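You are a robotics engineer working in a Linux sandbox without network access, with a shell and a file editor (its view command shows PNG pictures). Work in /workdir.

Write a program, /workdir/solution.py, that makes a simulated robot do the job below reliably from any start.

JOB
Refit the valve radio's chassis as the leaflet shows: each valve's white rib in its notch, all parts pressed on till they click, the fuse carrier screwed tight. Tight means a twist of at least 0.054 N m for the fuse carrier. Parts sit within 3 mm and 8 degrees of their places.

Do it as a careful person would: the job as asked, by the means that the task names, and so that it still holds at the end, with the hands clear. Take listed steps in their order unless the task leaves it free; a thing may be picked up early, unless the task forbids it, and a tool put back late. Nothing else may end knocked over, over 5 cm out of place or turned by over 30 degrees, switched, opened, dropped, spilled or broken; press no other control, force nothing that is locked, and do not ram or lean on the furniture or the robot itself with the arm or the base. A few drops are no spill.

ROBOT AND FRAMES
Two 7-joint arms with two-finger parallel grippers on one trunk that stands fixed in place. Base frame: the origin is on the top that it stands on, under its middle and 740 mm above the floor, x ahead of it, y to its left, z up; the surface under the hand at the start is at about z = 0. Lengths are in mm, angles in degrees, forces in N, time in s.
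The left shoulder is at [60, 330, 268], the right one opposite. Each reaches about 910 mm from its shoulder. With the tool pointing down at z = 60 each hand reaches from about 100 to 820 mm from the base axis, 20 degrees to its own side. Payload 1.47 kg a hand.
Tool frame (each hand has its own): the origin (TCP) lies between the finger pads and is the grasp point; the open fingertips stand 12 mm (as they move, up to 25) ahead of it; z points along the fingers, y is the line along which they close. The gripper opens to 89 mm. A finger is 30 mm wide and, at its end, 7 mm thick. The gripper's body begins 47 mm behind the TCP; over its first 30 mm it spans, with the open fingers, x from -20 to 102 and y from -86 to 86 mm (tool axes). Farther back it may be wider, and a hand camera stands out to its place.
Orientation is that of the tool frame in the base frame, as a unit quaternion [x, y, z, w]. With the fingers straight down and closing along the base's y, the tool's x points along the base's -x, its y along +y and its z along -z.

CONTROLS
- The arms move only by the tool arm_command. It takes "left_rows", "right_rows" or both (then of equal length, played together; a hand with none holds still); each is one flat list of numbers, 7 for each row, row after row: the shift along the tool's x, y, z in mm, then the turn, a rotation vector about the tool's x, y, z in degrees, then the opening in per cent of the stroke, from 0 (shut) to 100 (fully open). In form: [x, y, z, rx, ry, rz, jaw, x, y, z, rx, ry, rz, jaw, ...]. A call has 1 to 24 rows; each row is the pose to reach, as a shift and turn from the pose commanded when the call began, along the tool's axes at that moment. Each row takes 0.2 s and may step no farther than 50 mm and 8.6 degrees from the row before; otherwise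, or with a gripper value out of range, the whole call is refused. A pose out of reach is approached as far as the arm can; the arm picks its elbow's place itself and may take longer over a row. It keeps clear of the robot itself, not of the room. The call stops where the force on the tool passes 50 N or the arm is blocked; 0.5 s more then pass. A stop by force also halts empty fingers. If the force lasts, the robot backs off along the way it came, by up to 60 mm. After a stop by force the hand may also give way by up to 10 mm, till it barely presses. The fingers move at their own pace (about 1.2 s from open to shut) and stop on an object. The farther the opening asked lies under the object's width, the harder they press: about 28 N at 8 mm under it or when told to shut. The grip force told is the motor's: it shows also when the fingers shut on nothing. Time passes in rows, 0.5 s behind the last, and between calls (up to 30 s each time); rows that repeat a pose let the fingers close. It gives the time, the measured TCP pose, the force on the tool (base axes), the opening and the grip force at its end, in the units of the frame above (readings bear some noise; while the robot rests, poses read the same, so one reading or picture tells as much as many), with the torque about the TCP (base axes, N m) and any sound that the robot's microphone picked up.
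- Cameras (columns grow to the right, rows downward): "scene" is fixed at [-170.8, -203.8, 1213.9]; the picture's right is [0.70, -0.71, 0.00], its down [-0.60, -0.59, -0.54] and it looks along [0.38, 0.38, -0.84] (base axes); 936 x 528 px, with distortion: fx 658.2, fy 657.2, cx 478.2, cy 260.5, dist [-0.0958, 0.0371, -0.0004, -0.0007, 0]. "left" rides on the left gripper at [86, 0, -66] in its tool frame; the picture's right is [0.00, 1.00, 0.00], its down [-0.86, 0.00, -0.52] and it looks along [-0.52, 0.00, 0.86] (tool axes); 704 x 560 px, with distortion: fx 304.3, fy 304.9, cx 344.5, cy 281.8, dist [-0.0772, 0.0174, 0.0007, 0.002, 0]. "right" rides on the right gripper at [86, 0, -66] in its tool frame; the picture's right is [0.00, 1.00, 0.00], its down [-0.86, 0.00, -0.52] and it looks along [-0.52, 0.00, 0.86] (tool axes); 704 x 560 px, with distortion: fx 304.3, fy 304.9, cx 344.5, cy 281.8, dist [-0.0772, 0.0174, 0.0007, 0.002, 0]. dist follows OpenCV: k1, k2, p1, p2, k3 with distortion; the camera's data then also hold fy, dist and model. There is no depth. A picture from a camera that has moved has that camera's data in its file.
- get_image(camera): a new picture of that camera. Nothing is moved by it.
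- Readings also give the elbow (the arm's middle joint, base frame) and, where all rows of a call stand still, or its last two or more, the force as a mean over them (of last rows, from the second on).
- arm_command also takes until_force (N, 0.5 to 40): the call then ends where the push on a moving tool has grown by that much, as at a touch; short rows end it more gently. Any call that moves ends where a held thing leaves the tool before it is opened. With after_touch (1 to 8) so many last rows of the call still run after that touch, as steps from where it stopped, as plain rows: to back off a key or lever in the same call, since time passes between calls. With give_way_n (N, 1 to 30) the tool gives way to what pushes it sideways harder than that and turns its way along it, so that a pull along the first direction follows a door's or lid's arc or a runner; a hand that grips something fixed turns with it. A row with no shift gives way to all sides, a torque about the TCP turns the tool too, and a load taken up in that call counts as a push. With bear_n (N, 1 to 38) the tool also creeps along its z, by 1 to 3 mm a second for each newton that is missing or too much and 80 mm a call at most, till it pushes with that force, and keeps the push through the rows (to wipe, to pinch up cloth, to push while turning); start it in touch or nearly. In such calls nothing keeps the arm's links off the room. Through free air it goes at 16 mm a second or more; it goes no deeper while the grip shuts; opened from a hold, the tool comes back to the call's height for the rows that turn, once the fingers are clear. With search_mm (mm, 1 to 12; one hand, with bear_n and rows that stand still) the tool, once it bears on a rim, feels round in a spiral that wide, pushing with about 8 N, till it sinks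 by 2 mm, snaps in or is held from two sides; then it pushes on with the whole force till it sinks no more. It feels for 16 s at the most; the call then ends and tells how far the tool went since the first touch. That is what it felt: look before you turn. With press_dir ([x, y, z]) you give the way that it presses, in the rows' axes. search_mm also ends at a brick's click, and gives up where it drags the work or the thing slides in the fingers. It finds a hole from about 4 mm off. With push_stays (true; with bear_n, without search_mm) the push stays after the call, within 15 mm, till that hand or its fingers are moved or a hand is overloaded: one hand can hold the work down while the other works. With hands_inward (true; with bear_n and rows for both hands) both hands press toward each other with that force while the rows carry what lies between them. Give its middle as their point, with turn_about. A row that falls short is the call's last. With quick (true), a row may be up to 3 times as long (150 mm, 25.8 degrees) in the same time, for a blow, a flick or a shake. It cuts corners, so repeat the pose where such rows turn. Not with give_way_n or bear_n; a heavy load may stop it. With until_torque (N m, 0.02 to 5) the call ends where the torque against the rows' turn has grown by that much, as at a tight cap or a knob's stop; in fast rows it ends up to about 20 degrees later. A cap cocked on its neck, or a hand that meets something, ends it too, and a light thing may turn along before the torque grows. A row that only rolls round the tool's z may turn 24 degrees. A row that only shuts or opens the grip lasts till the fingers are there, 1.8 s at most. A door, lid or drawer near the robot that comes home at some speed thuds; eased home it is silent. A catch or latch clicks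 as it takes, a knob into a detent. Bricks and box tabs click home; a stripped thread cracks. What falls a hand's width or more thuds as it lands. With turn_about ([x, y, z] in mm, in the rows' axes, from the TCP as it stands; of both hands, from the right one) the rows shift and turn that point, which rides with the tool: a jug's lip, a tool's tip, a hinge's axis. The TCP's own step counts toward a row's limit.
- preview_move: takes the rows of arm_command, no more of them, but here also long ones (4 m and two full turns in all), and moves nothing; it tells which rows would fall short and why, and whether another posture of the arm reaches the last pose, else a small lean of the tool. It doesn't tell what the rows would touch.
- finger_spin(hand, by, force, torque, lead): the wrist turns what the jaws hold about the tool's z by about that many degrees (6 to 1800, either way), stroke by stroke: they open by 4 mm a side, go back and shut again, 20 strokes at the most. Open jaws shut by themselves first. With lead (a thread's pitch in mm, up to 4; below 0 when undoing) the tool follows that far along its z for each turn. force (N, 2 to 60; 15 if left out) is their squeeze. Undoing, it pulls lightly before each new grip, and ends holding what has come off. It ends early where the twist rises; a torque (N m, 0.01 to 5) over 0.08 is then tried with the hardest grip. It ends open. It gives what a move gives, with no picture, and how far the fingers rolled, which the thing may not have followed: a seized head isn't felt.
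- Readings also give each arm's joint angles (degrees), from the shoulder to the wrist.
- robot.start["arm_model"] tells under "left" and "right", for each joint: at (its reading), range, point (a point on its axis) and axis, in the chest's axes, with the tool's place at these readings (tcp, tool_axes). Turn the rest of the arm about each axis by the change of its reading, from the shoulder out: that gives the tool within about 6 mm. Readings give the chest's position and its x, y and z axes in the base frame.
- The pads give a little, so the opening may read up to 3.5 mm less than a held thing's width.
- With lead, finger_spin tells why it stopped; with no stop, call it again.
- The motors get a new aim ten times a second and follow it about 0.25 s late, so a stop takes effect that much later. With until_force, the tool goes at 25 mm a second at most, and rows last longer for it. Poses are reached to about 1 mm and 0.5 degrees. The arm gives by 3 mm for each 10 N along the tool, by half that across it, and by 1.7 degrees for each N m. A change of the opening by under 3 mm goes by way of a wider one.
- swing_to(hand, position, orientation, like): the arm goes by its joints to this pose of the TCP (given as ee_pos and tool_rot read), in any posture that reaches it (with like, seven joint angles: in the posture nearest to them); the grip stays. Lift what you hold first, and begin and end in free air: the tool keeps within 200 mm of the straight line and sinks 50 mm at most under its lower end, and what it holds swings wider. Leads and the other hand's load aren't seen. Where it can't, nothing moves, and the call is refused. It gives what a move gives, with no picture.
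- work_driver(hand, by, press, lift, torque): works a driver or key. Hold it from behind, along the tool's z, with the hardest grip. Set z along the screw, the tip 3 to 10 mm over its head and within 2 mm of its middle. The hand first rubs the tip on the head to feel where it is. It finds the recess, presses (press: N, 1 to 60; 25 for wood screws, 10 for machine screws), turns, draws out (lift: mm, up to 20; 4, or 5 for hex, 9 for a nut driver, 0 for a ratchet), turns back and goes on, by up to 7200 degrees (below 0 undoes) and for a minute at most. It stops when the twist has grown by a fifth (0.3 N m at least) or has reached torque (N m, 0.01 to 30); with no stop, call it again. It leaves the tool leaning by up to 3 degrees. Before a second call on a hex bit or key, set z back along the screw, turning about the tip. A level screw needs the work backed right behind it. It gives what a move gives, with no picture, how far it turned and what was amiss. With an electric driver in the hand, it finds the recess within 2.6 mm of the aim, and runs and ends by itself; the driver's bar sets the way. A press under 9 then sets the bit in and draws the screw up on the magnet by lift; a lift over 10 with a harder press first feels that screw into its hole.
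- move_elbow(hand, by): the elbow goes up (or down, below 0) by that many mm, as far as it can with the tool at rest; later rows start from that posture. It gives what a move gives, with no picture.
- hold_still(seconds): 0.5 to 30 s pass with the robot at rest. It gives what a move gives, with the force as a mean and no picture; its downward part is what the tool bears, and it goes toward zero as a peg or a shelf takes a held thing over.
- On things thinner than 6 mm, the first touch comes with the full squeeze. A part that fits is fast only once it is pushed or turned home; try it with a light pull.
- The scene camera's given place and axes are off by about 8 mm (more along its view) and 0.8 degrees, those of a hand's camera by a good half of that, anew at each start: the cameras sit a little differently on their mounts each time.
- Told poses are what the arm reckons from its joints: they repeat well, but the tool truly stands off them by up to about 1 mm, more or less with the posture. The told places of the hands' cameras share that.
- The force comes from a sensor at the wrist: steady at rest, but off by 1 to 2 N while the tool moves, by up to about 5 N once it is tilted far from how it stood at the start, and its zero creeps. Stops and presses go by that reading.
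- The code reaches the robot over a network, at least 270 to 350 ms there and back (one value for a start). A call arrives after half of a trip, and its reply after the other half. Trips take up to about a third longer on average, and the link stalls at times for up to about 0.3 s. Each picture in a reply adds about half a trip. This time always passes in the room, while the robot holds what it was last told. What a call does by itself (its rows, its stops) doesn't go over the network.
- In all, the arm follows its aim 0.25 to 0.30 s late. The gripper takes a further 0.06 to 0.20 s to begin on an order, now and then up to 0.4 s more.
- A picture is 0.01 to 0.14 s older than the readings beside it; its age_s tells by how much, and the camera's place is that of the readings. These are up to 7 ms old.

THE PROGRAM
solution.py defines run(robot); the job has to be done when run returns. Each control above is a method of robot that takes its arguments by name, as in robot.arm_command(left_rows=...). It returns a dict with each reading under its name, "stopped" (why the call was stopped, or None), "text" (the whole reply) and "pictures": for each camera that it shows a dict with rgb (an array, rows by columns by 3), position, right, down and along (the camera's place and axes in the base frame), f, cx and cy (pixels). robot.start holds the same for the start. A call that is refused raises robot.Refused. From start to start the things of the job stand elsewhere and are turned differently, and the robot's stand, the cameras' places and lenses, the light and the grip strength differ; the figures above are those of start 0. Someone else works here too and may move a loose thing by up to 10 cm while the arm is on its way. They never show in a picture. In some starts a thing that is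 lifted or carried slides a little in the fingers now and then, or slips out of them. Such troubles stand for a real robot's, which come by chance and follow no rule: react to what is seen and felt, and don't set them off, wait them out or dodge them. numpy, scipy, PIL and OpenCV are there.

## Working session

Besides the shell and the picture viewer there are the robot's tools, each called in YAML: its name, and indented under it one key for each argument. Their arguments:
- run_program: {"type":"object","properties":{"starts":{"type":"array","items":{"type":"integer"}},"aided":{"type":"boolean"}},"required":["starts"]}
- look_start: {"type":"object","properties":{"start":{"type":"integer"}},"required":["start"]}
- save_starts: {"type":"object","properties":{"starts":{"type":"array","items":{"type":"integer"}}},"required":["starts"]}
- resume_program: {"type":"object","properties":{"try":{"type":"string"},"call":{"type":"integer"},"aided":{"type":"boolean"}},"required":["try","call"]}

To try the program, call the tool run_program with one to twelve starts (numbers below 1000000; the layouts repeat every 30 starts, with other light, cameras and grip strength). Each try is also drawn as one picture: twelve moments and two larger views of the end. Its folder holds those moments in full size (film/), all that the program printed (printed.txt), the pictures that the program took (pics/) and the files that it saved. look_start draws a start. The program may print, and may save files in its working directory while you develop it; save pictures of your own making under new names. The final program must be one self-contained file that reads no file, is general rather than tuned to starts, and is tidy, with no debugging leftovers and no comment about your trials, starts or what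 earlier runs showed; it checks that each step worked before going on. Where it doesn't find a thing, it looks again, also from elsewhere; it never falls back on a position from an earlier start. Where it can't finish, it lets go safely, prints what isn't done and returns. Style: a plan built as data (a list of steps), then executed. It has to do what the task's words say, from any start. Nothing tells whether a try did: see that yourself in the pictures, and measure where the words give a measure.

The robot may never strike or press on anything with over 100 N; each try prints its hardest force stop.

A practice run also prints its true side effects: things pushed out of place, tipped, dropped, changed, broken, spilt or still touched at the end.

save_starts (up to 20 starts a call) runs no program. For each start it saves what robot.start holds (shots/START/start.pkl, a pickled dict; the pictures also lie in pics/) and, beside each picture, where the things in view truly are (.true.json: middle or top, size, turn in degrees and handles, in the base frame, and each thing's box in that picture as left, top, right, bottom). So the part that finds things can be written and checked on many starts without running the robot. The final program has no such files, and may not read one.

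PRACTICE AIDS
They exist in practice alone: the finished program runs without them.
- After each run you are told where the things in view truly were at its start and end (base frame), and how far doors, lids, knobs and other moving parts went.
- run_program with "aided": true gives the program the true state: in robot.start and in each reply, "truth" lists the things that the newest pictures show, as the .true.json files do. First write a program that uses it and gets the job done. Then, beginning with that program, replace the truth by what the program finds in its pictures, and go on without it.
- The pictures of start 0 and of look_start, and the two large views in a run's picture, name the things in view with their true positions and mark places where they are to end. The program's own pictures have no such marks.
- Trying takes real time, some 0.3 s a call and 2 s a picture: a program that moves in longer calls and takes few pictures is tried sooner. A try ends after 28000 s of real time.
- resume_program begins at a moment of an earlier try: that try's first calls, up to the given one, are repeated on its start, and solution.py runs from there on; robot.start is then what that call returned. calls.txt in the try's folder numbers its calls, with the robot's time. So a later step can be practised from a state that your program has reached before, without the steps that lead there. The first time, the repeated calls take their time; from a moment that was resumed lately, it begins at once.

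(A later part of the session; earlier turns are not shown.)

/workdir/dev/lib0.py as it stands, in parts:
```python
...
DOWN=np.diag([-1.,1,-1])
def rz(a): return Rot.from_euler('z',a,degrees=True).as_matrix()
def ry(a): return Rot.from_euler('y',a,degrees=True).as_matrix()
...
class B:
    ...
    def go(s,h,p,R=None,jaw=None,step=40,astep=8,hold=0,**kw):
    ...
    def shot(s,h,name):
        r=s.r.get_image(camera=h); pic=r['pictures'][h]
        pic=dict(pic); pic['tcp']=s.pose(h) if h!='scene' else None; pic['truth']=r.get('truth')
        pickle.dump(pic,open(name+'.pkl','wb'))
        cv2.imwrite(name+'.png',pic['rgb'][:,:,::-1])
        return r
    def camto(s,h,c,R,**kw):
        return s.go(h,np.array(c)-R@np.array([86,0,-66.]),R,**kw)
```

run_program:
  starts: [8]

```text
start 8: the program ran to its end; ended at 138 s after 123 calls; force stops 0; side effects: none; picture: runs/005_start8/film.png
truly, at the start (base frame, mm): radio chassis middle [340.0, 100.0, 48.0], turned -90.0 degrees; red valve middle [293.0, 430.0, 38.0], turned 174.0 degrees; screening can middle [359.0, -261.0, 32.0], turned -98.0 degrees; gold valve middle [379.0, 432.0, 38.0], turned 170.0 degrees; screening can middle [182.0, -162.0, 32.0], turned 18.0 degrees; blue valve middle [484.0, 206.0, 38.0], turned -177.0 degrees; screening can middle [107.0, -38.0, 32.0], turned -116.0 degrees; square filter can middle [334.0, -128.0, 26.0], turned -30.0 degrees; square filter can middle [545.0, -222.0, 26.0], turned 165.0 degrees; black valve middle [102.0, 110.0, 48.0], turned 68.0 degrees; silver valve middle [381.0, 337.0, 46.0], turned 80.0 degrees; orange capacitor middle [437.0, -117.0, 29.0], turned -93.0 degrees; orange capacitor middle [644.0, -211.0, 29.0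], turned 90.0 degrees; fuse carrier middle [468.0, 408.0, 14.0], turned -42.0 degrees; white voltage link middle [200.0, -83.0, 12.0], turned -73.0 degrees; green wave coil middle [292.0, 494.0, 18.0], turned 98.0 degrees
truly, at the end (base frame, mm): radio chassis middle [340.0, 100.0, 48.0], turned -90.0 degrees; red valve middle [293.0, 430.0, 38.0], turned 174.0 degrees; screening can middle [359.0, -261.0, 32.0], turned -98.0 degrees; gold valve middle [379.0, 432.0, 38.0], turned 170.0 degrees; screening can middle [182.0, -162.0, 32.0], turned 18.0 degrees; blue valve middle [484.0, 206.0, 38.0], turned -177.0 degrees; screening can middle [107.0, -38.0, 32.0], turned -116.0 degrees; square filter can middle [334.0, -128.0, 26.0], turned -30.0 degrees; square filter can middle [545.0, -222.0, 26.0], turned 165.0 degrees; black valve middle [102.0, 110.0, 48.0], turned 68.0 degrees; silver valve middle [381.0, 337.0, 46.0], turned 80.0 degrees; orange capacitor middle [437.0, -117.0, 29.0], turned -93.0 degrees; orange capacitor middle [644.0, -211.0, 29.0], turned 90.0 degrees; fuse carrier middle [468.0, 408.0, 14.0], turned -42.0 degrees; white voltage link middle [200.0, -83.0, 12.0], turned -73.0 degrees; green wave coil middle [292.0, 494.0, 18.0], turned 98.0 degrees
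8, -0.1, 72.3, -171.4]
c06 [346.7, 93.3, 222.8] [73.0, -21.5, -30.4, 136.3, -12.1, 63.0, -175.1]
c07 [326.3, -19.9, 111.6] [74.8, 10.4, -26.8, 124.9, 16.6, 55.2, -142.7]
c08 [327.0, 59.6, 112.4] [70.8, -0.4, -29.4, 136.8, 9.7, 53.0, -145.1]
c09 [327.3, 139.6, 111.5] [68.2, -11.0, -36.3, 146.1, 0.1, 52.9, -147.2]
c10 [327.0, 219.9, 111.7] [58.9, -20.2, -39.7, 152.3, -9.9, 55.3, -151.3]
c11 [396.7, 219.2, 111.9] [62.2, -4.4, -45.7, 139.5, 0.5, 55.1, -163.5]
c12 [397.1, 140.0, 111.7] [66.2, 2.9, -39.6, 133.5, 8.7, 55.4, -159.4]
c13 [397.0, 59.9, 112.2] [71.7, 11.4, -37.3, 124.5, 16.3, 57.5, -155.9]
c14 [397.1, -20.0, 112.2] [71.6, 20.4, -31.4, 112.7, 21.1, 60.8, -151.3]
c15 [466.9, -20.0, 111.9] [64.7, 30.9, -32.3, 98.3, 24.8, 67.4, -157.4]
c16 [467.1, 59.8, 112.0] [62.0, 22.7, -34.4, 110.2, 20.6, 63.3, -162.8]
c17 [467.1, 139.6, 111.9] [61.2, 16.9, -40.5, 119.0, 17.4, 60.8, -169.5]
c18 [466.9, 219.0, 111.9] [55.9, 11.9, -43.4, 124.8, 12.5, 59.0, -175.4]
c19 [410.2, 254.9, 125.9] [49.3, -13.9, -35.1, 146.9, -17.1, 47.0, -63.0]
c20 [409.5, 174.8, 125.9] [54.9, -7.0, -28.8, 141.5, -10.5, 47.3, -56.5]
c21 [409.8, 94.5, 125.9] [58.9, 1.4, -23.3, 133.1, -4.5, 48.6, -51.4]
c22 [409.9, 14.7, 125.8] [66.5, 11.0, -23.9, 121.8, 1.2, 51.4, -47.9]
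c23 [340.0, 14.8, 125.8] [70.3, 1.9, -20.7, 132.3, -3.2, 49.7, -38.3]
c24 [339.9, 94.6, 125.5] [65.1, -9.3, -23.2, 143.9, -9.6, 48.4, -41.1]
c25 [339.8, 174.5, 126.0] [60.2, -20.7, -29.2, 152.7, -18.4, 49.8, -44.7]
c26 [340.4, 254.6, 125.3] [50.3, -30.1, -33.5, 158.5, -26.3, 52.3, -52.1]
c27 [270.7, 255.2, 125.6] [47.5, -47.8, -26.5, 169.2, -27.1, 60.9, -46.1]
c28 [270.2, 174.7, 125.2] [58.5, -33.4, -20.5, 162.7, -18.3, 53.7, -37.1]
c29 [269.7, 94.6, 125.9] [65.8, -19.1, -15.9, 152.9, -10.7, 49.8, -32.0]
c30 [270.0, 14.8, 126.0] [69.7, -5.8, -12.1, 140.6, -4.9, 49.3, -29.0]
c31 [267.2, -19.7, 147.7] [78.1, -10.0, -10.9, 144.8, -34.5, 41.5, -87.1]
c32 [267.2, 99.7, 148.0] [72.7, -35.3, -16.0, 164.6, -40.9, 45.3, -92.9]
c33 [267.7, 220.1, 147.4] [58.0, -73.7, -24.2, 180.5, -45.2, 63.0, -113.7]
c34 [337.4, 219.8, 148.1] [56.9, -51.0, -35.5, 170.6, -55.1, 47.1, -115.1]
c35 [337.0, 100.0, 147.6] [73.1, -26.0, -28.4, 157.4, -46.8, 39.3, -98.8]
c36 [337.1, -19.3, 148.5] [81.0, -4.5, -23.4, 139.6, -34.5, 37.6, -96.0]
c37 [407.0, -20.0, 148.0] [76.2, 3.2, -26.6, 132.5, -28.4, 33.5, -107.7]
c38 [407.1, 99.8, 148.0] [71.8, -14.8, -35.3, 149.0, -43.1, 32.0, -109.0]
c39 [407.5, 218.9, 147.8] [57.6, -31.8, -41.5, 159.9, -53.3, 34.0, -120.5]
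```

```bash
cd /workdir; ls runs
```

```text
002_start1
004_start8
005_start8
```

```bash
cd /workdir; ls -l --time-style=full-iso runs/005_start8 | head -12; ls -l --time-style=full-iso solution.py; ls runs/005_start8/pics | wc -l; python3 - <<'E'
import cv2,numpy as np,glob
d='/workdir/runs/005_start8/'
f=lambda k:cv2.imread(d+'c%02d.png'%k)
cv2.imwrite('/workdir/pics/t2.png',np.vstack([np.hstack([f(k) for k in ks]) for ks in [(1,3,11),(12,13,14),(35,21,23)]]))
E
```

```text
total 70164
-rw-r--r-- 1 agent agent 1183523 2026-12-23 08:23:46.311262187 +0000 c00.pkl
-rw-r--r-- 1 agent agent  566985 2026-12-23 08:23:46.327262186 +0000 c00.png
-rw-r--r-- 1 agent agent 1183523 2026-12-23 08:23:56.763728229 +0000 c01.pkl
-rw-r--r-- 1 agent agent  565207 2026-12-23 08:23:56.783261717 +0000 c01.png
-rw-r--r-- 1 agent agent 1183523 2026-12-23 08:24:10.633405349 +0000 c02.pkl
-rw-r--r-- 1 agent agent  616557 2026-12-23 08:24:10.651261094 +0000 c02.png
-rw-r--r-- 1 agent agent 1183523 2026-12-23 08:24:20.975438358 +0000 c03.pkl
-rw-r--r-- 1 agent agent  635160 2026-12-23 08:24:20.995260629 +0000 c03.png
-rw-r--r-- 1 agent agent 1183523 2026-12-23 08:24:33.093561612 +0000 c04.pkl
-rw-r--r-- 1 agent agent  616035 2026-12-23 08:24:33.107260085 +0000 c04.png
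-rw-r--r-- 1 agent agent 1183523 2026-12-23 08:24:48.470692006 +0000 c05.pkl
-rw-r--r-- 1 agent agent 2947 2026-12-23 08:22:38.879265215 +0000 solution.py
86
```

View /workdir/pics/t2.png

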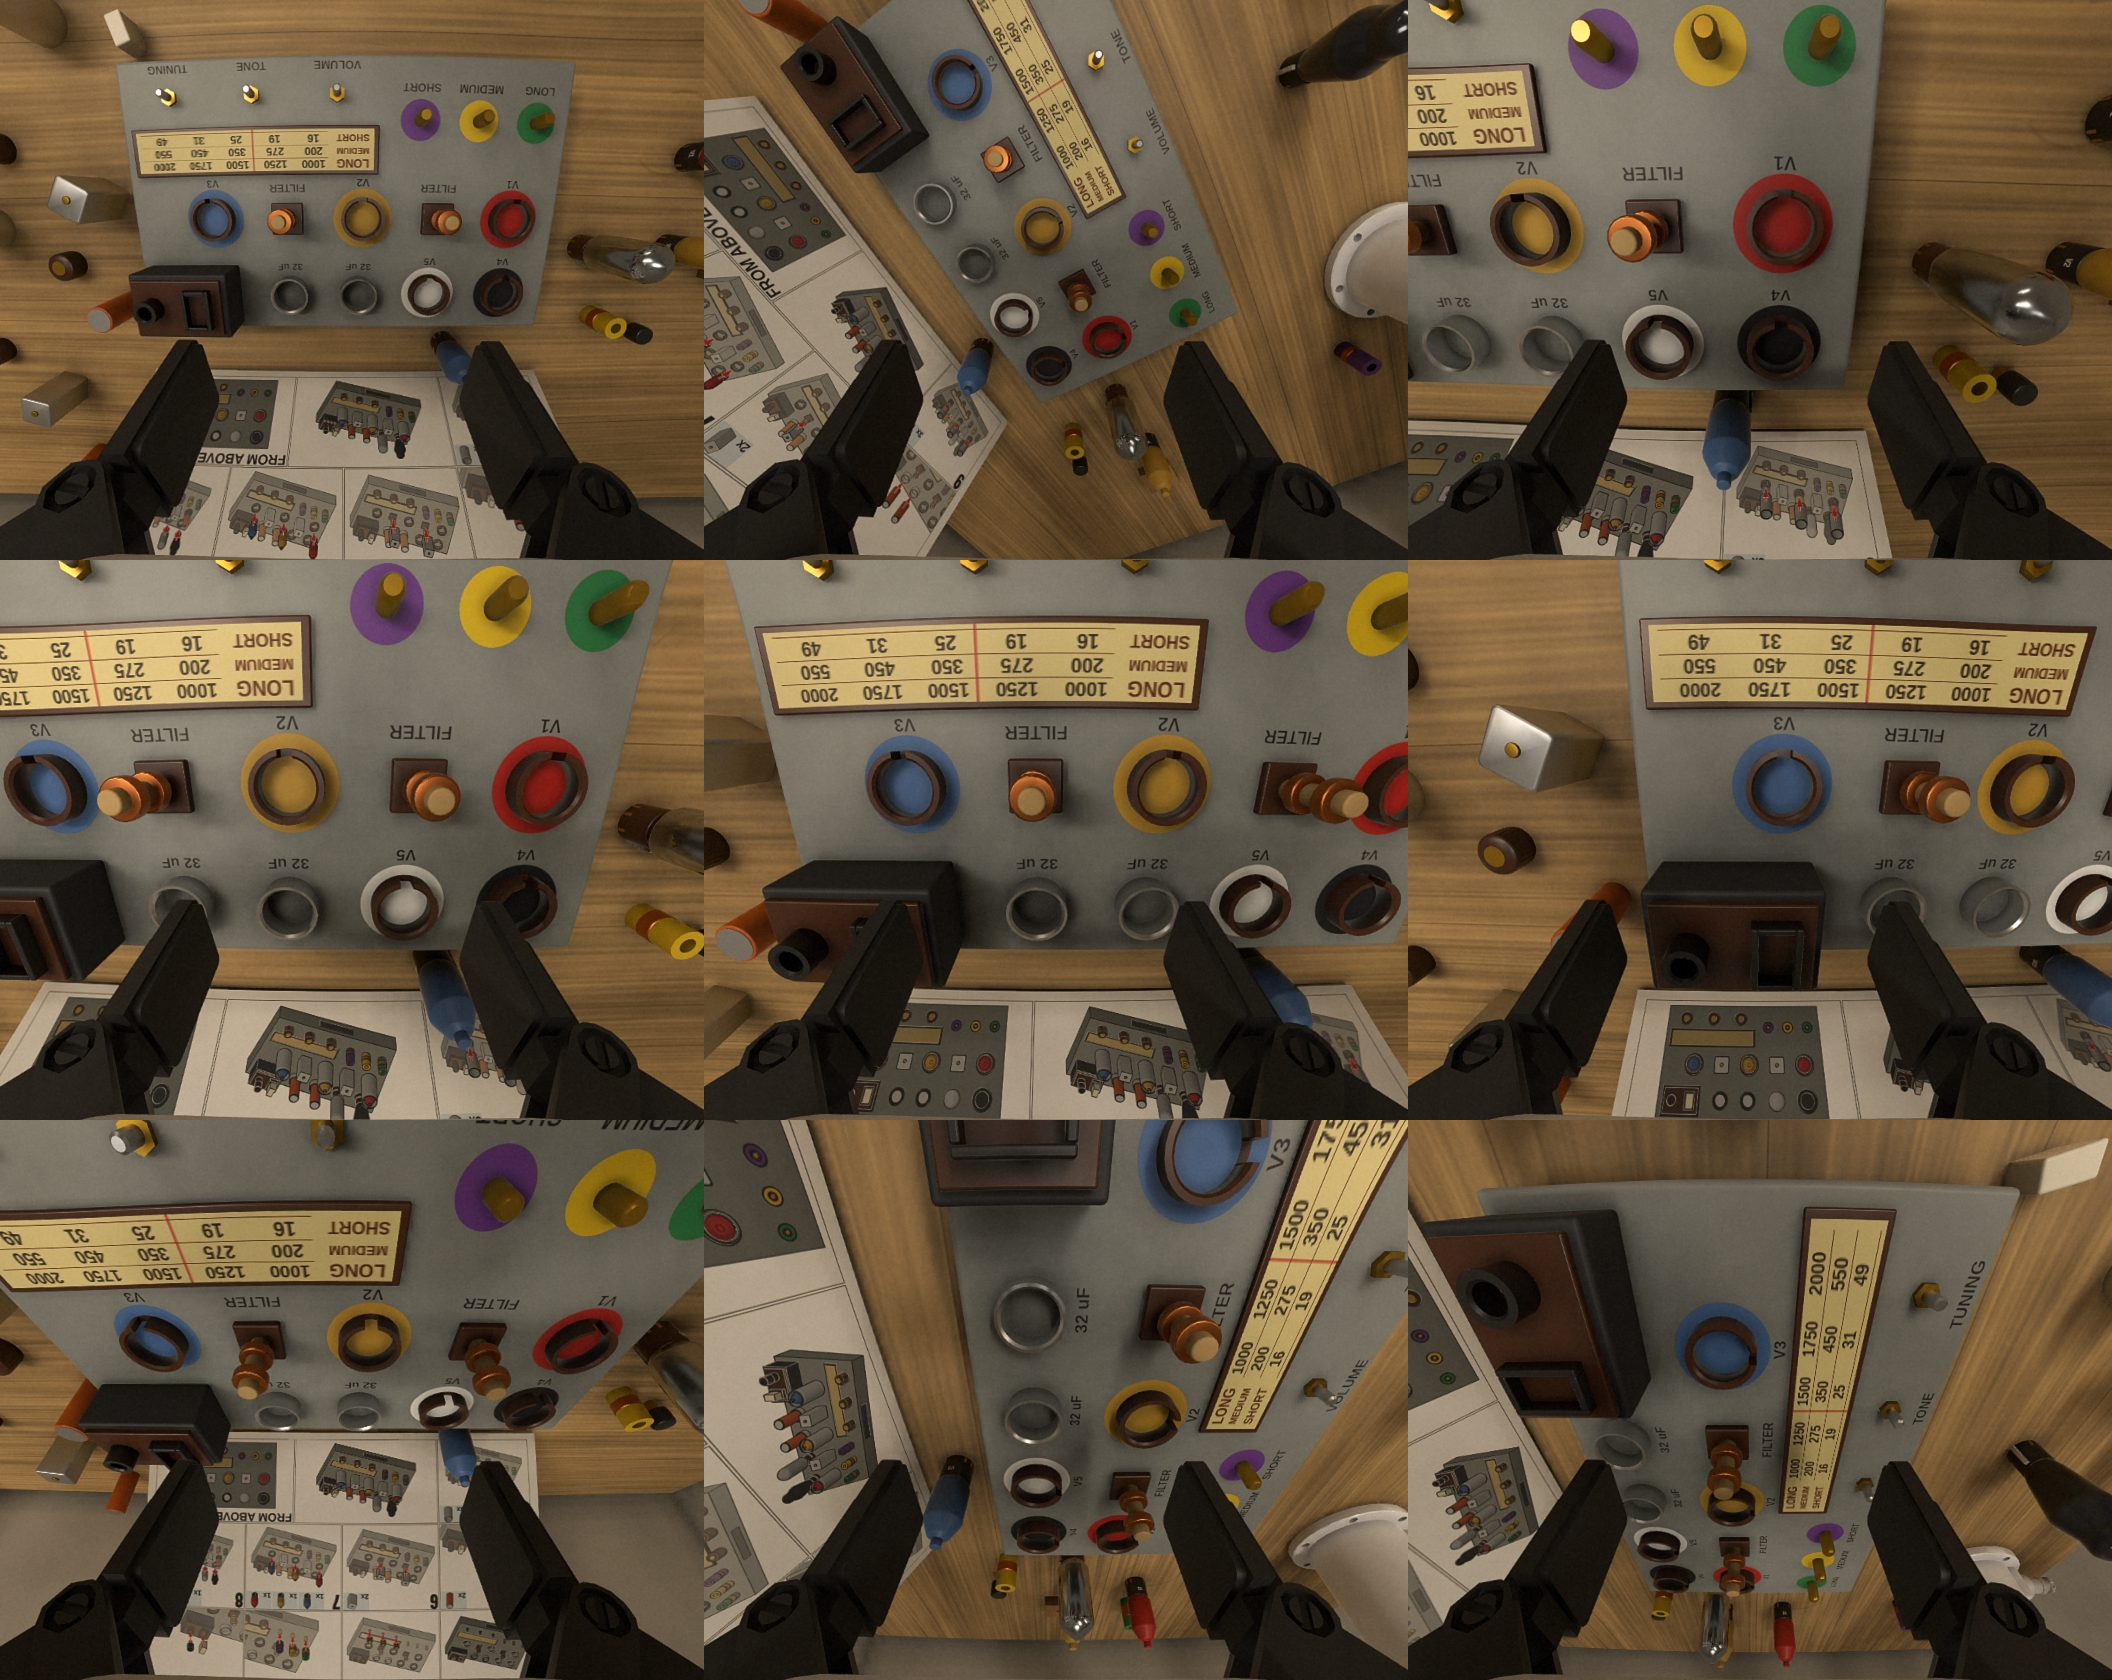

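```bash
cd /workdir; python3 - <<'E'
import pickle
for n in ['a0','l0','l3','l7','l9']:
    p=pickle.load(open(f'runs/004_start8/{n}.pkl','rb'))
    print(n,[(t['name'],t['centre'],'box' in t) for t in p['truth']])
import json
print(open('runs/004_start8/pics/003_left.json').read())
E
ls -l --time-style=full-iso runs/005_start8/pics | awk '{print $7,$9}' | grep png | head -20; ls -ld --time-style=full-iso runs/005_start8/*txt runs/005_start8/film*; python3 -c "
import importlib
for m in ['torch','sklearn','numba','jax','skimage','matplotlib','mujoco','onnx']:
    try: importlib.import_module(m); print(m,'yes')
    except Exception as e: print(m,'no')
import numpy as np,time
a=np.random.rand(2000,2000).astype('f4'); t=time.time(); a@a; a@a; print(32/(time.time()-t),'GFLOPS')
"; which gcc g++ cc clang; lscpu | grep -E 'Model name|Flags' | cut -c1-1500; df -h /workdir
```

```text
a0 [('radio chassis', [340.0, 100.0, 48.0], False), ('red valve', [293.0, 430.0, 38.0], False), ('screening can', [359.0, -261.0, 32.0], False), ('gold valve', [379.0, 432.0, 38.0], False), ('screening can', [182.0, -162.0, 32.0], False), ('blue valve', [484.0, 206.0, 38.0], False), ('screening can', [107.0, -38.0, 32.0], False), ('square filter can', [334.0, -128.0, 26.0], False), ('square filter can', [545.0, -222.0, 26.0], False), ('black valve', [102.0, 110.0, 48.0], False), ('silver valve', [381.0, 337.0, 46.0], False), ('orange capacitor', [437.0, -117.0, 29.0], False), ('orange capacitor', [644.0, -211.0, 29.0], False), ('fuse carrier', [468.0, 408.0, 14.0], False), ('white voltage link', [200.0, -83.0, 12.0], False), ('green wave coil', [292.0, 494.0, 18.0], False)]
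l0 [('radio chassis', [340.0, 100.0, 48.0], False), ('red valve', [293.0, 430.0, 38.0], False), ('screening can', [359.0, -261.0, 32.0], False), ('gold valve', [379.0, 432.0, 38.0], False), ('screening can', [182.0, -162.0, 32.0], False), ('blue valve', [484.0, 206.0, 38.0], False), ('screening can', [107.0, -38.0, 32.0], False), ('square filter can', [334.0, -128.0, 26.0], False), ('square filter can', [545.0, -222.0, 26.0], False), ('black valve', [102.0, 110.0, 48.0], False), ('silver valve', [381.0, 337.0, 46.0], False), ('orange capacitor', [437.0, -117.0, 29.0], False), ('orange capacitor', [644.0, -211.0, 29.0], False), ('fuse carrier', [468.0, 408.0, 14.0], False), ('white voltage link', [200.0, -83.0, 12.0], False), ('green wave coil', [292.0, 494.0, 18.0], False)]
l3 [('radio chassis', [340.0, 100.0, 48.0], False), ('red valve', [293.0, 430.0, 38.0], False), ('screening can', [359.0, -261.0, 32.0], False), ('gold valve', [379.0, 432.0, 38.0], False), ('screening can', [182.0, -162.0, 32.0], False), ('blue valve', [484.0, 206.0, 38.0], False), ('screening can', [107.0, -38.0, 32.0], False), ('square filter can', [334.0, -128.0, 26.0], False), ('square filter can', [545.0, -222.0, 26.0], False), ('black valve', [102.0, 110.0, 48.0], False), ('silver valve', [381.0, 337.0, 46.0], False), ('orange capacitor', [437.0, -117.0, 29.0], False), ('orange capacitor', [644.0, -211.0, 29.0], False), ('fuse carrier', [468.0, 408.0, 14.0], False), ('white voltage link', [200.0, -83.0, 12.0], False), ('green wave coil', [292.0, 494.0, 18.0], False)]
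l7 [('radio chassis', [340.0, 100.0, 48.0], False), ('red valve', [293.0, 430.0, 38.0], False), ('screening can', [359.0, -261.0, 32.0], False), ('gold valve', [379.0, 432.0, 38.0], False), ('screening can', [182.0, -162.0, 32.0], False), ('blue valve', [484.0, 206.0, 38.0], False), ('screening can', [107.0, -38.0, 32.0], False), ('square filter can', [334.0, -128.0, 26.0], False), ('square filter can', [545.0, -222.0, 26.0], False), ('black valve', [102.0, 110.0, 48.0], False), ('silver valve', [381.0, 337.0, 46.0], False), ('orange capacitor', [437.0, -117.0, 29.0], False), ('orange capacitor', [644.0, -211.0, 29.0], False), ('fuse carrier', [468.0, 408.0, 14.0], False), ('white voltage link', [200.0, -83.0, 12.0], False), ('green wave coil', [292.0, 494.0, 18.0], False)]
l9 [('radio chassis', [340.0, 100.0, 48.0], False), ('red valve', [293.0, 430.0, 38.0], False), ('screening can', [359.0, -261.0, 32.0], False), ('gold valve', [379.0, 432.0, 38.0], False), ('screening can', [182.0, -162.0, 32.0], False), ('blue valve', [484.0, 206.0, 38.0], False), ('screening can', [107.0, -38.0, 32.0], False), ('square filter can', [334.0, -128.0, 26.0], False), ('square filter can', [545.0, -222.0, 26.0], False), ('black valve', [102.0, 110.0, 48.0], False), ('silver valve', [381.0, 337.0, 46.0], False), ('orange capacitor', [437.0, -117.0, 29.0], False), ('orange capacitor', [644.0, -211.0, 29.0], False), ('fuse carrier', [468.0, 408.0, 14.0], False), ('white voltage link', [200.0, -83.0, 12.0], False), ('green wave coil', [292.0, 494.0, 18.0], False)]
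{"position": [297.6, 98.8, 400.0], "right": [-0.0002, 1.0, 0.0001], "down": [0.7538, 0.0001, 0.6571], "along": [0.6571, 0.0002, -0.7538], "f": 304.3, "cx": 344.5, "cy": 281.8, "fy": 304.9, "dist": [-0.0772, 0.0174, 0.0007, 0.002, 0], "model": "radial", "age_s": 0.113}
00:00:00.000000000 000_left.png
00:00:00.000000000 000_right.png
00:00:00.000000000 000_scene.png
00:00:00.000000000 004_left.png
00:00:00.000000000 008_left.png
00:00:00.000000000 012_left.png
00:00:00.000000000 015_left.png
00:00:00.000000000 019_left.png
00:00:00.000000000 023_left.png
00:00:00.000000000 026_left.png
00:00:00.000000000 030_left.png
00:00:00.000000000 033_left.png
00:00:00.000000000 037_left.png
00:00:00.000000000 040_left.png
00:00:00.000000000 044_left.png
00:00:00.000000000 047_left.png
00:00:00.000000000 051_left.png
00:00:00.000000000 055_left.png
00:00:00.000000000 058_left.png
00:00:00.000000000 062_left.png
-rw-r--r-- 1 agent agent    2665 1970-01-01 00:00:00.000000000 +0000 runs/005_start8/calls.txt
drwxr-xr-x 2 agent agent    4096 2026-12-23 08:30:22.183244409 +0000 runs/005_start8/film
-rw-r--r-- 1 agent agent 1442296 1970-01-01 00:00:00.000000000 +0000 runs/005_start8/film.png
-rw-r--r-- 1 agent agent    2911 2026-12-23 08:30:02.927245273 +0000 runs/005_start8/printed.txt
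torch no
sklearn no
numba no
jax no
skimage no
matplotlib no
mujoco yes
onnx no
274.9963181586286 GFLOPS
Filesystem      Size  Used Avail Use% Mounted on
/dev/vda        252G  1.7G   80G   3% /which: no gcc in (/usr/local/sbin:/usr/local/bin:/usr/sbin:/usr/bin:/sbin:/bin)
which: no g++ in (/usr/local/sbin:/usr/local/bin:/usr/sbin:/usr/bin:/sbin:/bin)
which: no cc in (/usr/local/sbin:/usr/local/bin:/usr/sbin:/usr/bin:/sbin:/bin)
which: no clang in (/usr/local/sbin:/usr/local/bin:/usr/sbin:/usr/bin:/sbin:/bin)
bash: lscpu: command not found
```

```bash
cd /workdir; cat > dev/e3.py <<'E'
import time
def run(robot):
    b=B(robot); T=robot.start['truth']; t00=time.time()
    print('wall',t00)
    ch=T[0]['centre']
    want=[t for t in T if t['name'] in('red valve','black valve','silver valve','fuse carrier','green wave coil','gold valve') and t['centre'][0]>160]
    k=0
    b.go('right',[400,-400,380])
    for t in want[:5]:
        p=np.array(t['centre'],float)
        for yaw,pitch,dist in [(0,-15,150),(75,-15,150)]:
            R=rz(yaw)@ry(pitch)@DOWN
            a=R@np.array([-0.5176,0,0.8556]); dn=R@np.array([-0.8556,0,-0.5176])
            v=a+0.0*dn; v/=np.linalg.norm(v)
            c=p-v*dist; c=c-v*max(0,(175-c[2]))/-v[2]
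            t0=time.time(); s0=b.last['time']
            b.camto('left',c,R,hold=2); t1=time.time(); b.shot('left','p%02d'%k); t2=time.time()
            print(k,t['name'],t['yaw'],yaw,b.last['left_ee_pos'],'sim %.1f move %.1f shot %.1f'%(b.last['time']-s0,t1-t0,t2-t1)); k+=1
    for i in range(3):
        t0=time.time(); b.last=robot.hold_still(seconds=4); print('hold',time.time()-t0)
    t0=time.time(); robot.preview_move(left_rows=[0,0,-10,0,0,0,100]); print('prev',time.time()-t0)
    t0=time.time(); robot.get_image(camera='scene'); print('scene',time.time()-t0)
    print('wall',time.time())
E
cat dev/lib0.py dev/e3.py > solution.py
```

```text
(no output)
```

run_program:
  starts: [1,8,9,15]
  aided: true

```text
start 1: the program ran to its end; ended at 49 s after 26 calls; force stops 0; side effects: none; picture: runs/006_start1/film.png
truly, at the start (base frame, mm): radio chassis middle [340.0, 100.0, 48.0], turned -90.0 degrees; red valve middle [170.0, 408.0, 14.0], turned 129.0 degrees; screening can middle [513.0, -166.0, 32.0], turned -6.0 degrees; gold valve middle [280.0, 411.0, 38.0], turned 11.0 degrees; screening can middle [109.0, -210.0, 32.0], turned 75.0 degrees; screening can middle [215.0, -183.0, 32.0], turned 54.0 degrees; square filter can middle [192.0, 118.0, 26.0], turned 143.0 degrees; square filter can middle [315.0, -257.0, 26.0], turned -102.0 degrees; black valve middle [503.0, 350.0, 48.0], turned -85.0 degrees; silver valve middle [243.0, 311.0, 46.0], turned 94.0 degrees; orange capacitor middle [100.0, -9.0, 29.0], turned 77.0 degrees; orange capacitor middle [305.0, -173.0, 29.0], turned -139.0 degrees; fuse carrier middle [481.0, 153.0, 14.0], turned -62.0 degrees; white voltage link middle [380.0, -303.0, 12.0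], turned 8.0 degrees; green wave coil middle [328.0, 412.0, 18.0], turned -178.0 degrees; yellow wave coil middle [174.0, 235.0, 18.0], turned -139.0 degrees
truly, at the end (base frame, mm): radio chassis middle [340.0, 100.0, 48.0], turned -90.0 degrees; red valve middle [170.0, 408.0, 14.0], turned 129.0 degrees; screening can middle [513.0, -166.0, 32.0], turned -6.0 degrees; gold valve middle [280.0, 411.0, 38.0], turned 11.0 degrees; screening can middle [109.0, -210.0, 32.0], turned 75.0 degrees; screening can middle [215.0, -183.0, 32.0], turned 54.0 degrees; square filter can middle [192.0, 118.0, 26.0], turned 143.0 degrees; square filter can middle [315.0, -257.0, 26.0], turned -102.0 degrees; black valve middle [503.0, 350.0, 48.0], turned -85.0 degrees; silver valve middle [243.0, 311.0, 46.0], turned 94.0 degrees; orange capacitor middle [100.0, -9.0, 29.0], turned 77.0 degrees; orange capacitor middle [305.0, -173.0, 29.0], turned -139.0 degrees; fuse carrier middle [481.0, 153.0, 14.0], turned -62.0 degrees; white voltage link middle [380.0, -303.0, 12.0], turned 8.0 degrees; green wave coil middle [328.0, 412.0, 18.0], turned -178.0 degrees; yellow wave coil middle [174.0, 235.0, 18.0], turned -139.0 degrees
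: 8.0
left_ee_pos: [195.9, 302.9, 173.0]
left_tool_rot: [-0.239, 0.966, 0.032, 0.094]
left_wrist_force: [0.0, -0.2, 0.0]
left_moment: [0.03, 0.0, 0.01]
left_opening: 88.9
left_finger_force: 0.1
left_joint angles: [30.3, -96.3, -0.4, 179.1, -10.6, 91.9, -122.7]
left_elbow: [-195.9, 480.1, 288.0]
left hand out of reach, approached as far as the arm can: row 1 (row 1: the arm would meet the robot's body; short by 22.0 mm and 5.0 degrees)
right_ee_pos: [399.8, -400.1, 379.9]
right_tool_rot: [0.001, 1.0, 0.0, 0.0]
right_wrist_force: [0.1, -0.1, 0.0]
right_moment: [0.01, 0.02, 0.0]
right_opening: 88.9
right_finger_force: 0.0
right_joint angles: [60.2, -43.2, -44.8, 113.5, -29.2, 98.8, -160.5]
right_elbow: [6.1, -499.1, 506.9]
left joints allow a turn about the tool's z of: [0.0, 0.0]
chest position: [0.1, -0.1, 268.0]
chest axes: [[1.0, 0.0, 0.0], [0.0, 1.0, 0.0], [0.0, 0.0, 1.0]]
2 gold valve 11.0 0 [195.9, 302.9, 173.0] sim 1.5 move 2.6 shot 2.3
3 gold valve 11.0 75 [268.6, 369.4, 133.8] sim 3.0 move 4.5 shot 2.7
4 black valve -85.0 0 [470.7, 350.2, 135.2] sim 3.8 move 5.7 shot 4.5
5 black valve -85.0 75 [493.9, 318.7, 135.1] sim 3.7 move 6.2 shot 2.8
STOP time: 22.1
left_ee_pos: [249.5, 311.6, 133.5]
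left_tool_rot: [-0.094, 0.987, 0.012, 0.132]
left_wrist_force: [0.1, 0.0, 0.2]
left_moment: [0.0, 0.03, 0.0]
left_opening: 88.9
left_finger_force: 0.0
left_joint angles: [62.0, -115.7, -48.0, 181.2, -63.1, 109.8, -112.0]
left_elbow: [-35.9, 594.8, 173.0]
left hand out of reach, approached as far as the arm can: row 9 (row 9: the arm would meet the robot's body; short by 12.0 mm and 3.0 degrees)
right_ee_pos: [399.8, -400.2, 379.9]
right_tool_rot: [0.001, 1.0, 0.0, 0.0]
right_wrist_force: [-0.3, 0.1, 0.1]
right_moment: [-0.02, -0.04, 0.0]
right_opening: 88.9
right_finger_force: 0.0
right_joint angles: [60.2, -43.2, -44.8, 113.5, -29.2, 98.8, -160.5]
right_elbow: [6.1, -499.1, 506.9]
left joints allow a turn about the tool's z of: [0.0, -280.0]
chest position: [0.1, -0.1, 268.0]
chest axes: [[1.0, -0.0002, 0.0], [0.0002, 1.0, 0.0], [0.0, 0.0, 1.0]]
6 silver valve 94.0 0 [249.5, 311.6, 133.5] sim 3.6 move 5.9 shot 4.3
7 silver valve 94.0 75 [234.1, 277.9, 134.4] sim 3.6 move 6.2 shot 2.7
8 fuse carrier -62.0 0 [413.0, 152.5, 133.8] sim 3.7 move 6.1 shot 4.0
9 fuse carrier -62.0 75 [462.7, 87.5, 133.8] sim 3.8 move 5.8 shot 2.7
hold 8.451378107070923
hold 8.629053354263306
hold 8.137328386306763
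prev 1.9545273780822754
scene 2.961831569671631
wall 1798015177.6171193

start 8: the program ran to its end; ended at 55 s after 26 calls; force stops 0; side effects: none; picture: runs/006_start8/film.png
truly, at the start (base frame, mm): radio chassis middle [340.0, 100.0, 48.0], turned -90.0 degrees; red valve middle [293.0, 430.0, 38.0], turned 174.0 degrees; screening can middle [359.0, -261.0, 32.0], turned -98.0 degrees; gold valve middle [379.0, 432.0, 38.0], turned 170.0 degrees; screening can middle [182.0, -162.0, 32.0], turned 18.0 degrees; blue valve middle [484.0, 206.0, 38.0], turned -177.0 degrees; screening can middle [107.0, -38.0, 32.0], turned -116.0 degrees; square filter can middle [334.0, -128.0, 26.0], turned -30.0 degrees; square filter can middle [545.0, -222.0, 26.0], turned 165.0 degrees; black valve middle [102.0, 110.0, 48.0], turned 68.0 degrees; silver valve middle [381.0, 337.0, 46.0], turned 80.0 degrees; orange capacitor middle [437.0, -117.0, 29.0], turned -93.0 degrees; orange capacitor middle [644.0, -211.0, 29.0], turned 90.0 degrees; fuse carrier middle [468.0, 408.0, 14.0], turned -42.0 degrees; white voltage link middle [200.0, -83.0, 12.0], turned -73.0 degrees; green wave coil middle [292.0, 494.0, 18.0], turned 98.0 degrees
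truly, at the end (base frame, mm): radio chassis middle [340.0, 100.0, 48.0], turned -90.0 degrees; red valve middle [293.0, 430.0, 38.0], turned 174.0 degrees; screening can middle [359.0, -261.0, 32.0], turned -98.0 degrees; gold valve middle [379.0, 432.0, 38.0], turned 170.0 degrees; screening can middle [182.0, -162.0, 32.0], turned 18.0 degrees; blue valve middle [484.0, 206.0, 38.0], turned -177.0 degrees; screening can middle [107.0, -38.0, 32.0], turned -116.0 degrees; square filter can middle [334.0, -128.0, 26.0], turned -30.0 degrees; square filter can middle [545.0, -222.0, 26.0], turned 165.0 degrees; black valve middle [102.0, 110.0, 48.0], turned 68.0 degrees; silver valve middle [381.0, 337.0, 46.0], turned 80.0 degrees; orange capacitor middle [437.0, -117.0, 29.0], turned -93.0 degrees; orange capacitor middle [644.0, -211.0, 29.0], turned 90.0 degrees; fuse carrier middle [468.0, 408.0, 14.0], turned -42.0 degrees; white voltage link middle [200.0, -83.0, 12.0], turned -73.0 degrees; green wave coil middle [292.0, 494.0, 18.0], turned 98.0 degrees
wall 1798015060.3847234
0 red valve 174.0 0 [250.4, 429.5, 132.9] sim 3.5 move 5.7 shot 4.2
1 red valve 174.0 75 [282.6, 388.1, 132.8] sim 3.7 move 5.8 shot 2.5
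2 gold valve 170.0 0 [336.5, 432.3, 133.4] sim 3.8 move 6.2 shot 3.5
3 gold valve 170.0 75 [368.2, 390.5, 132.5] sim 3.8 move 6.1 shot 3.1
4 silver valve 80.0 0 [346.8, 336.4, 133.2] sim 3.8 move 6.0 shot 4.0
5 silver valve 80.0 75 [372.3, 303.9, 133.3] sim 3.8 move 6.1 shot 2.8
6 fuse carrier -42.0 0 [400.4, 407.7, 132.9] sim 3.7 move 6.0 shot 3.8
7 fuse carrier -42.0 75 [450.9, 342.4, 132.8] sim 3.8 move 5.3 shot 3.2
8 green wave coil 98.0 0 [232.6, 491.7, 133.8] sim 3.6 move 6.1 shot 3.9
9 green wave coil 98.0 75 [280.8, 431.4, 133.5] sim 3.8 move 5.8 shot 2.7
hold 7.015316486358643
hold 8.108164310455322
hold 7.9701104164123535
prev 2.0972776412963867
scene 3.1123578548431396
wall 1798015185.0584257

start 9: the program ran to its end; ended at 48 s after 26 calls; force stops 0; side effects: pressed on wallx- with the arm or base; picture: runs/006_start9/film.png
truly, at the start (base frame, mm): radio chassis middle [266.0, 69.0, 48.0], turned 6.0 degrees; red valve middle [384.0, 263.0, 38.0], turned 110.0 degrees; screening can middle [570.0, -196.0, 32.0], turned 115.0 degrees; gold valve middle [271.0, 250.0, 38.0], turned -64.0 degrees; screening can middle [178.0, -156.0, 32.0], turned -11.0 degrees; blue valve middle [340.0, 514.0, 38.0], turned 5.0 degrees; screening can middle [367.0, -314.0, 32.0], turned -163.0 degrees; square filter can middle [348.0, -102.0, 26.0], turned -169.0 degrees; square filter can middle [388.0, -240.0, 26.0], turned -102.0 degrees; black valve middle [331.0, 432.0, 48.0], turned -92.0 degrees; silver valve middle [249.0, 394.0, 46.0], turned 85.0 degrees; orange capacitor middle [519.0, -260.0, 29.0], turned 48.0 degrees; orange capacitor middle [246.0, -209.0, 29.0], turned -22.0 degrees; fuse carrier middle [363.0, 380.0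, 14.0], turned 126.0 degrees; white voltage link middle [299.0, -88.0, 12.0], turned -101.0 degrees; green wave coil middle [237.0, 462.0, 18.0], turned 180.0 degrees
truly, at the end (base frame, mm): radio chassis middle [266.0, 69.0, 48.0], turned 6.0 degrees; red valve middle [384.0, 263.0, 38.0], turned 110.0 degrees; screening can middle [570.0, -196.0, 32.0], turned 115.0 degrees; gold valve middle [271.0, 250.0, 38.0], turned -64.0 degrees; screening can middle [178.0, -156.0, 32.0], turned -11.0 degrees; blue valve middle [340.0, 514.0, 38.0], turned 5.0 degrees; screening can middle [367.0, -314.0, 32.0], turned -163.0 degrees; square filter can middle [348.0, -102.0, 26.0], turned -169.0 degrees; square filter can middle [388.0, -240.0, 26.0], turned -102.0 degrees; black valve middle [331.0, 432.0, 48.0], turned -92.0 degrees; silver valve middle [249.0, 394.0, 46.0], turned 85.0 degrees; orange capacitor middle [519.0, -260.0, 29.0], turned 48.0 degrees; orange capacitor middle [246.0, -209.0, 29.0], turned -22.0 degrees; fuse carrier middle [363.0, 380.0, 14.0], turned 126.0 degrees; white voltage link middle [299.0, -88.0, 12.0], turned -101.0 degrees; green wave coil middle [237.0, 462.0, 18.0], turned 180.0 degrees
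 trunk or arm so far: 766 N
stops so far: 1
6 silver valve 85.0 0 [244.1, 393.3, 134.4] sim 2.9 move 5.9 shot 2.5
STOP time: 27.1
left_ee_pos: [244.7, 391.2, 134.3]
left_tool_rot: [-0.191, 0.973, 0.022, 0.128]
left_wrist_force: [-0.1, 0.1, 0.1]
left_moment: [0.0, -0.01, 0.0]
left_opening: 88.8
left_finger_force: 0.1
left_joint angles: [30.9, -115.8, -50.9, 181.3, -62.6, 105.5, -130.0]
left_elbow: [-158.1, 507.9, 170.2]
left hand out of reach, approached as far as the arm can: row 1 (row 1: the arm would meet the robot's body; short by 2.0 mm and 4.0 degrees)
right_ee_pos: [399.8, -399.4, 379.7]
right_tool_rot: [0.0, 1.0, -0.002, 0.001]
right_wrist_force: [0.1, 0.3, -0.2]
right_moment: [-0.04, 0.02, 0.0]
right_opening: 88.8
right_finger_force: 0.0
right_joint angles: [59.6, -42.8, -44.5, 113.8, -29.0, 98.5, -160.8]
right_elbow: [5.0, -497.0, 508.1]
left joints allow a turn about the tool's z of: [0.0, -300.0]
chest position: [0.1, 0.1, 267.9]
chest axes: [[1.0, 0.0, 0.0], [0.0, 1.0, 0.0], [0.0, 0.0, 1.0]]
head pan, tilt: [9.6, 63.5]
hardest press of base, trunk or arm so far: 766 N
stops so far: 1
7 silver valve 85.0 75 [244.7, 391.2, 134.3] sim 1.5 move 2.7 shot 2.6
8 fuse carrier 126.0 0 [295.2, 379.6, 132.3] sim 2.4 move 3.6 shot 4.4
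STOP time: 32.4
left_ee_pos: [305.7, 363.3, 131.9]
left_tool_rot: [-0.158, 0.98, 0.018, 0.123]
left_wrist_force: [-0.2, 0.1, 0.4]
left_moment: [-0.01, -0.03, 0.0]
left_opening: 88.8
left_finger_force: 0.2
left_joint angles: [43.4, -82.8, -54.1, 173.5, -65.6, 78.6, -121.9]
left_elbow: [-119.0, 558.0, 334.9]
right_ee_pos: [399.8, -399.4, 379.7]
right_tool_rot: [0.0, 1.0, -0.002, 0.001]
right_wrist_force: [0.1, 0.1, -0.1]
right_moment: [-0.01, 0.01, 0.0]
right_opening: 88.8
right_finger_force: 0.1
right_joint angles: [59.6, -42.8, -44.5, 113.8, -29.0, 98.5, -160.8]
right_elbow: [5.0, -497.0, 508.1]
left joints allow a turn about the tool's z of: [60.0, -360.0]
the left forearm leant on something, up to 56 N
chest position: [0.1, 0.1, 267.9]
chest axes: [[1.0, 0.0, 0.0], [0.0, 1.0, 0.0], [0.0, 0.0, 1.0]]
head pan, tilt: [9.6, 63.5]
hardest press of base, trunk or arm so far: 766 N
stops so far: 2
stopped in row 4 (left hand): the arm was blocked (forearm on something outside); the commanded pose is now the measured one
9 fuse carrier 126.0 75 [305.7, 363.3, 131.9] sim 2.9 move 4.3 shot 2.8
hold 8.056190490722656
hold 9.237139701843262
hold 8.139911651611328
prev 1.9473934173583984
scene 2.7322330474853516
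wall 1798015175.246279

start 15: the program ran to its end; ended at 56 s after 26 calls; force stops 0; side effects: none; picture: runs/006_start15/film.png
truly, at the start (base frame, mm): radio chassis middle [358.0, 19.0, 48.0], turned 89.0 degrees; red valve middle [119.0, 6.0, 38.0], turned 27.0 degrees; screening can middle [143.0, -76.0, 32.0], turned 166.0 degrees; gold valve middle [334.0, 294.0, 38.0], turned -69.0 degrees; screening can middle [604.0, -206.0, 32.0], turned -172.0 degrees; blue valve middle [225.0, 323.0, 38.0], turned -123.0 degrees; screening can middle [323.0, -273.0, 32.0], turned 57.0 degrees; square filter can middle [519.0, -183.0, 26.0], turned 55.0 degrees; square filter can middle [139.0, -233.0, 26.0], turned 14.0 degrees; black valve middle [285.0, 442.0, 48.0], turned -91.0 degrees; silver valve middle [388.0, 374.0, 46.0], turned -150.0 degrees; orange capacitor middle [555.0, -342.0, 29.0], turned 56.0 degrees; orange capacitor middle [435.0, -208.0, 29.0], turned -95.0 degrees; fuse carrier middle [334.0, 362.0, 14.0], turned -119.0 degrees; white voltage link middle [384.0, -248.0, 12.0], turned 135.0 degrees; green wave coil middle [197.0, -11.0, 18.0], turned 145.0 degrees
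truly, at the end (base frame, mm): radio chassis middle [358.0, 19.0, 48.0], turned 89.0 degrees; red valve middle [119.0, 6.0, 38.0], turned 27.0 degrees; screening can middle [143.0, -76.0, 32.0], turned 166.0 degrees; gold valve middle [334.0, 294.0, 38.0], turned -69.0 degrees; screening can middle [604.0, -206.0, 32.0], turned -172.0 degrees; blue valve middle [225.0, 323.0, 38.0], turned -123.0 degrees; screening can middle [323.0, -273.0, 32.0], turned 57.0 degrees; square filter can middle [519.0, -183.0, 26.0], turned 55.0 degrees; square filter can middle [139.0, -233.0, 26.0], turned 14.0 degrees; black valve middle [285.0, 442.0, 48.0], turned -91.0 degrees; silver valve middle [388.0, 374.0, 46.0], turned -150.0 degrees; orange capacitor middle [555.0, -342.0, 29.0], turned 56.0 degrees; orange capacitor middle [435.0, -208.0, 29.0], turned -95.0 degrees; fuse carrier middle [334.0, 362.0, 14.0], turned -119.0 degrees; white voltage link middle [384.0, -248.0, 12.0], turned 135.0 degrees; green wave coil middle [197.0, -11.0, 18.0], turned 145.0 degrees
wall 1798015061.6343691
0 gold valve -69.0 0 [291.4, 293.9, 133.3] sim 2.9 move 4.9 shot 2.8
1 gold valve -69.0 75 [322.9, 253.1, 133.4] sim 3.9 move 5.7 shot 4.1
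2 black valve -91.0 0 [252.8, 442.2, 133.1] sim 3.9 move 6.2 shot 2.7
3 black valve -91.0 75 [276.5, 411.3, 133.7] sim 3.8 move 6.7 shot 3.9
4 silver valve -150.0 0 [353.2, 374.4, 133.0] sim 4.0 move 6.5 shot 3.1
5 silver valve -150.0 75 [379.0, 340.8, 133.1] sim 3.8 move 5.7 shot 3.9
6 fuse carrier -119.0 0 [266.3, 361.7, 133.4] sim 3.9 move 6.5 shot 2.6
7 fuse carrier -119.0 75 [316.6, 296.6, 133.3] sim 3.8 move 6.1 shot 4.0
8 green wave coil 145.0 0 [133.2, -11.2, 133.8] sim 4.1 move 5.7 shot 3.0
9 green wave coil 145.0 75 [180.9, -72.2, 133.4] sim 3.9 move 5.6 shot 4.4
hold 7.272304534912109
hold 8.252686262130737
hold 8.374626159667969
prev 1.7200331687927246
scene 2.950359582901001
wall 1798015186.939867
```

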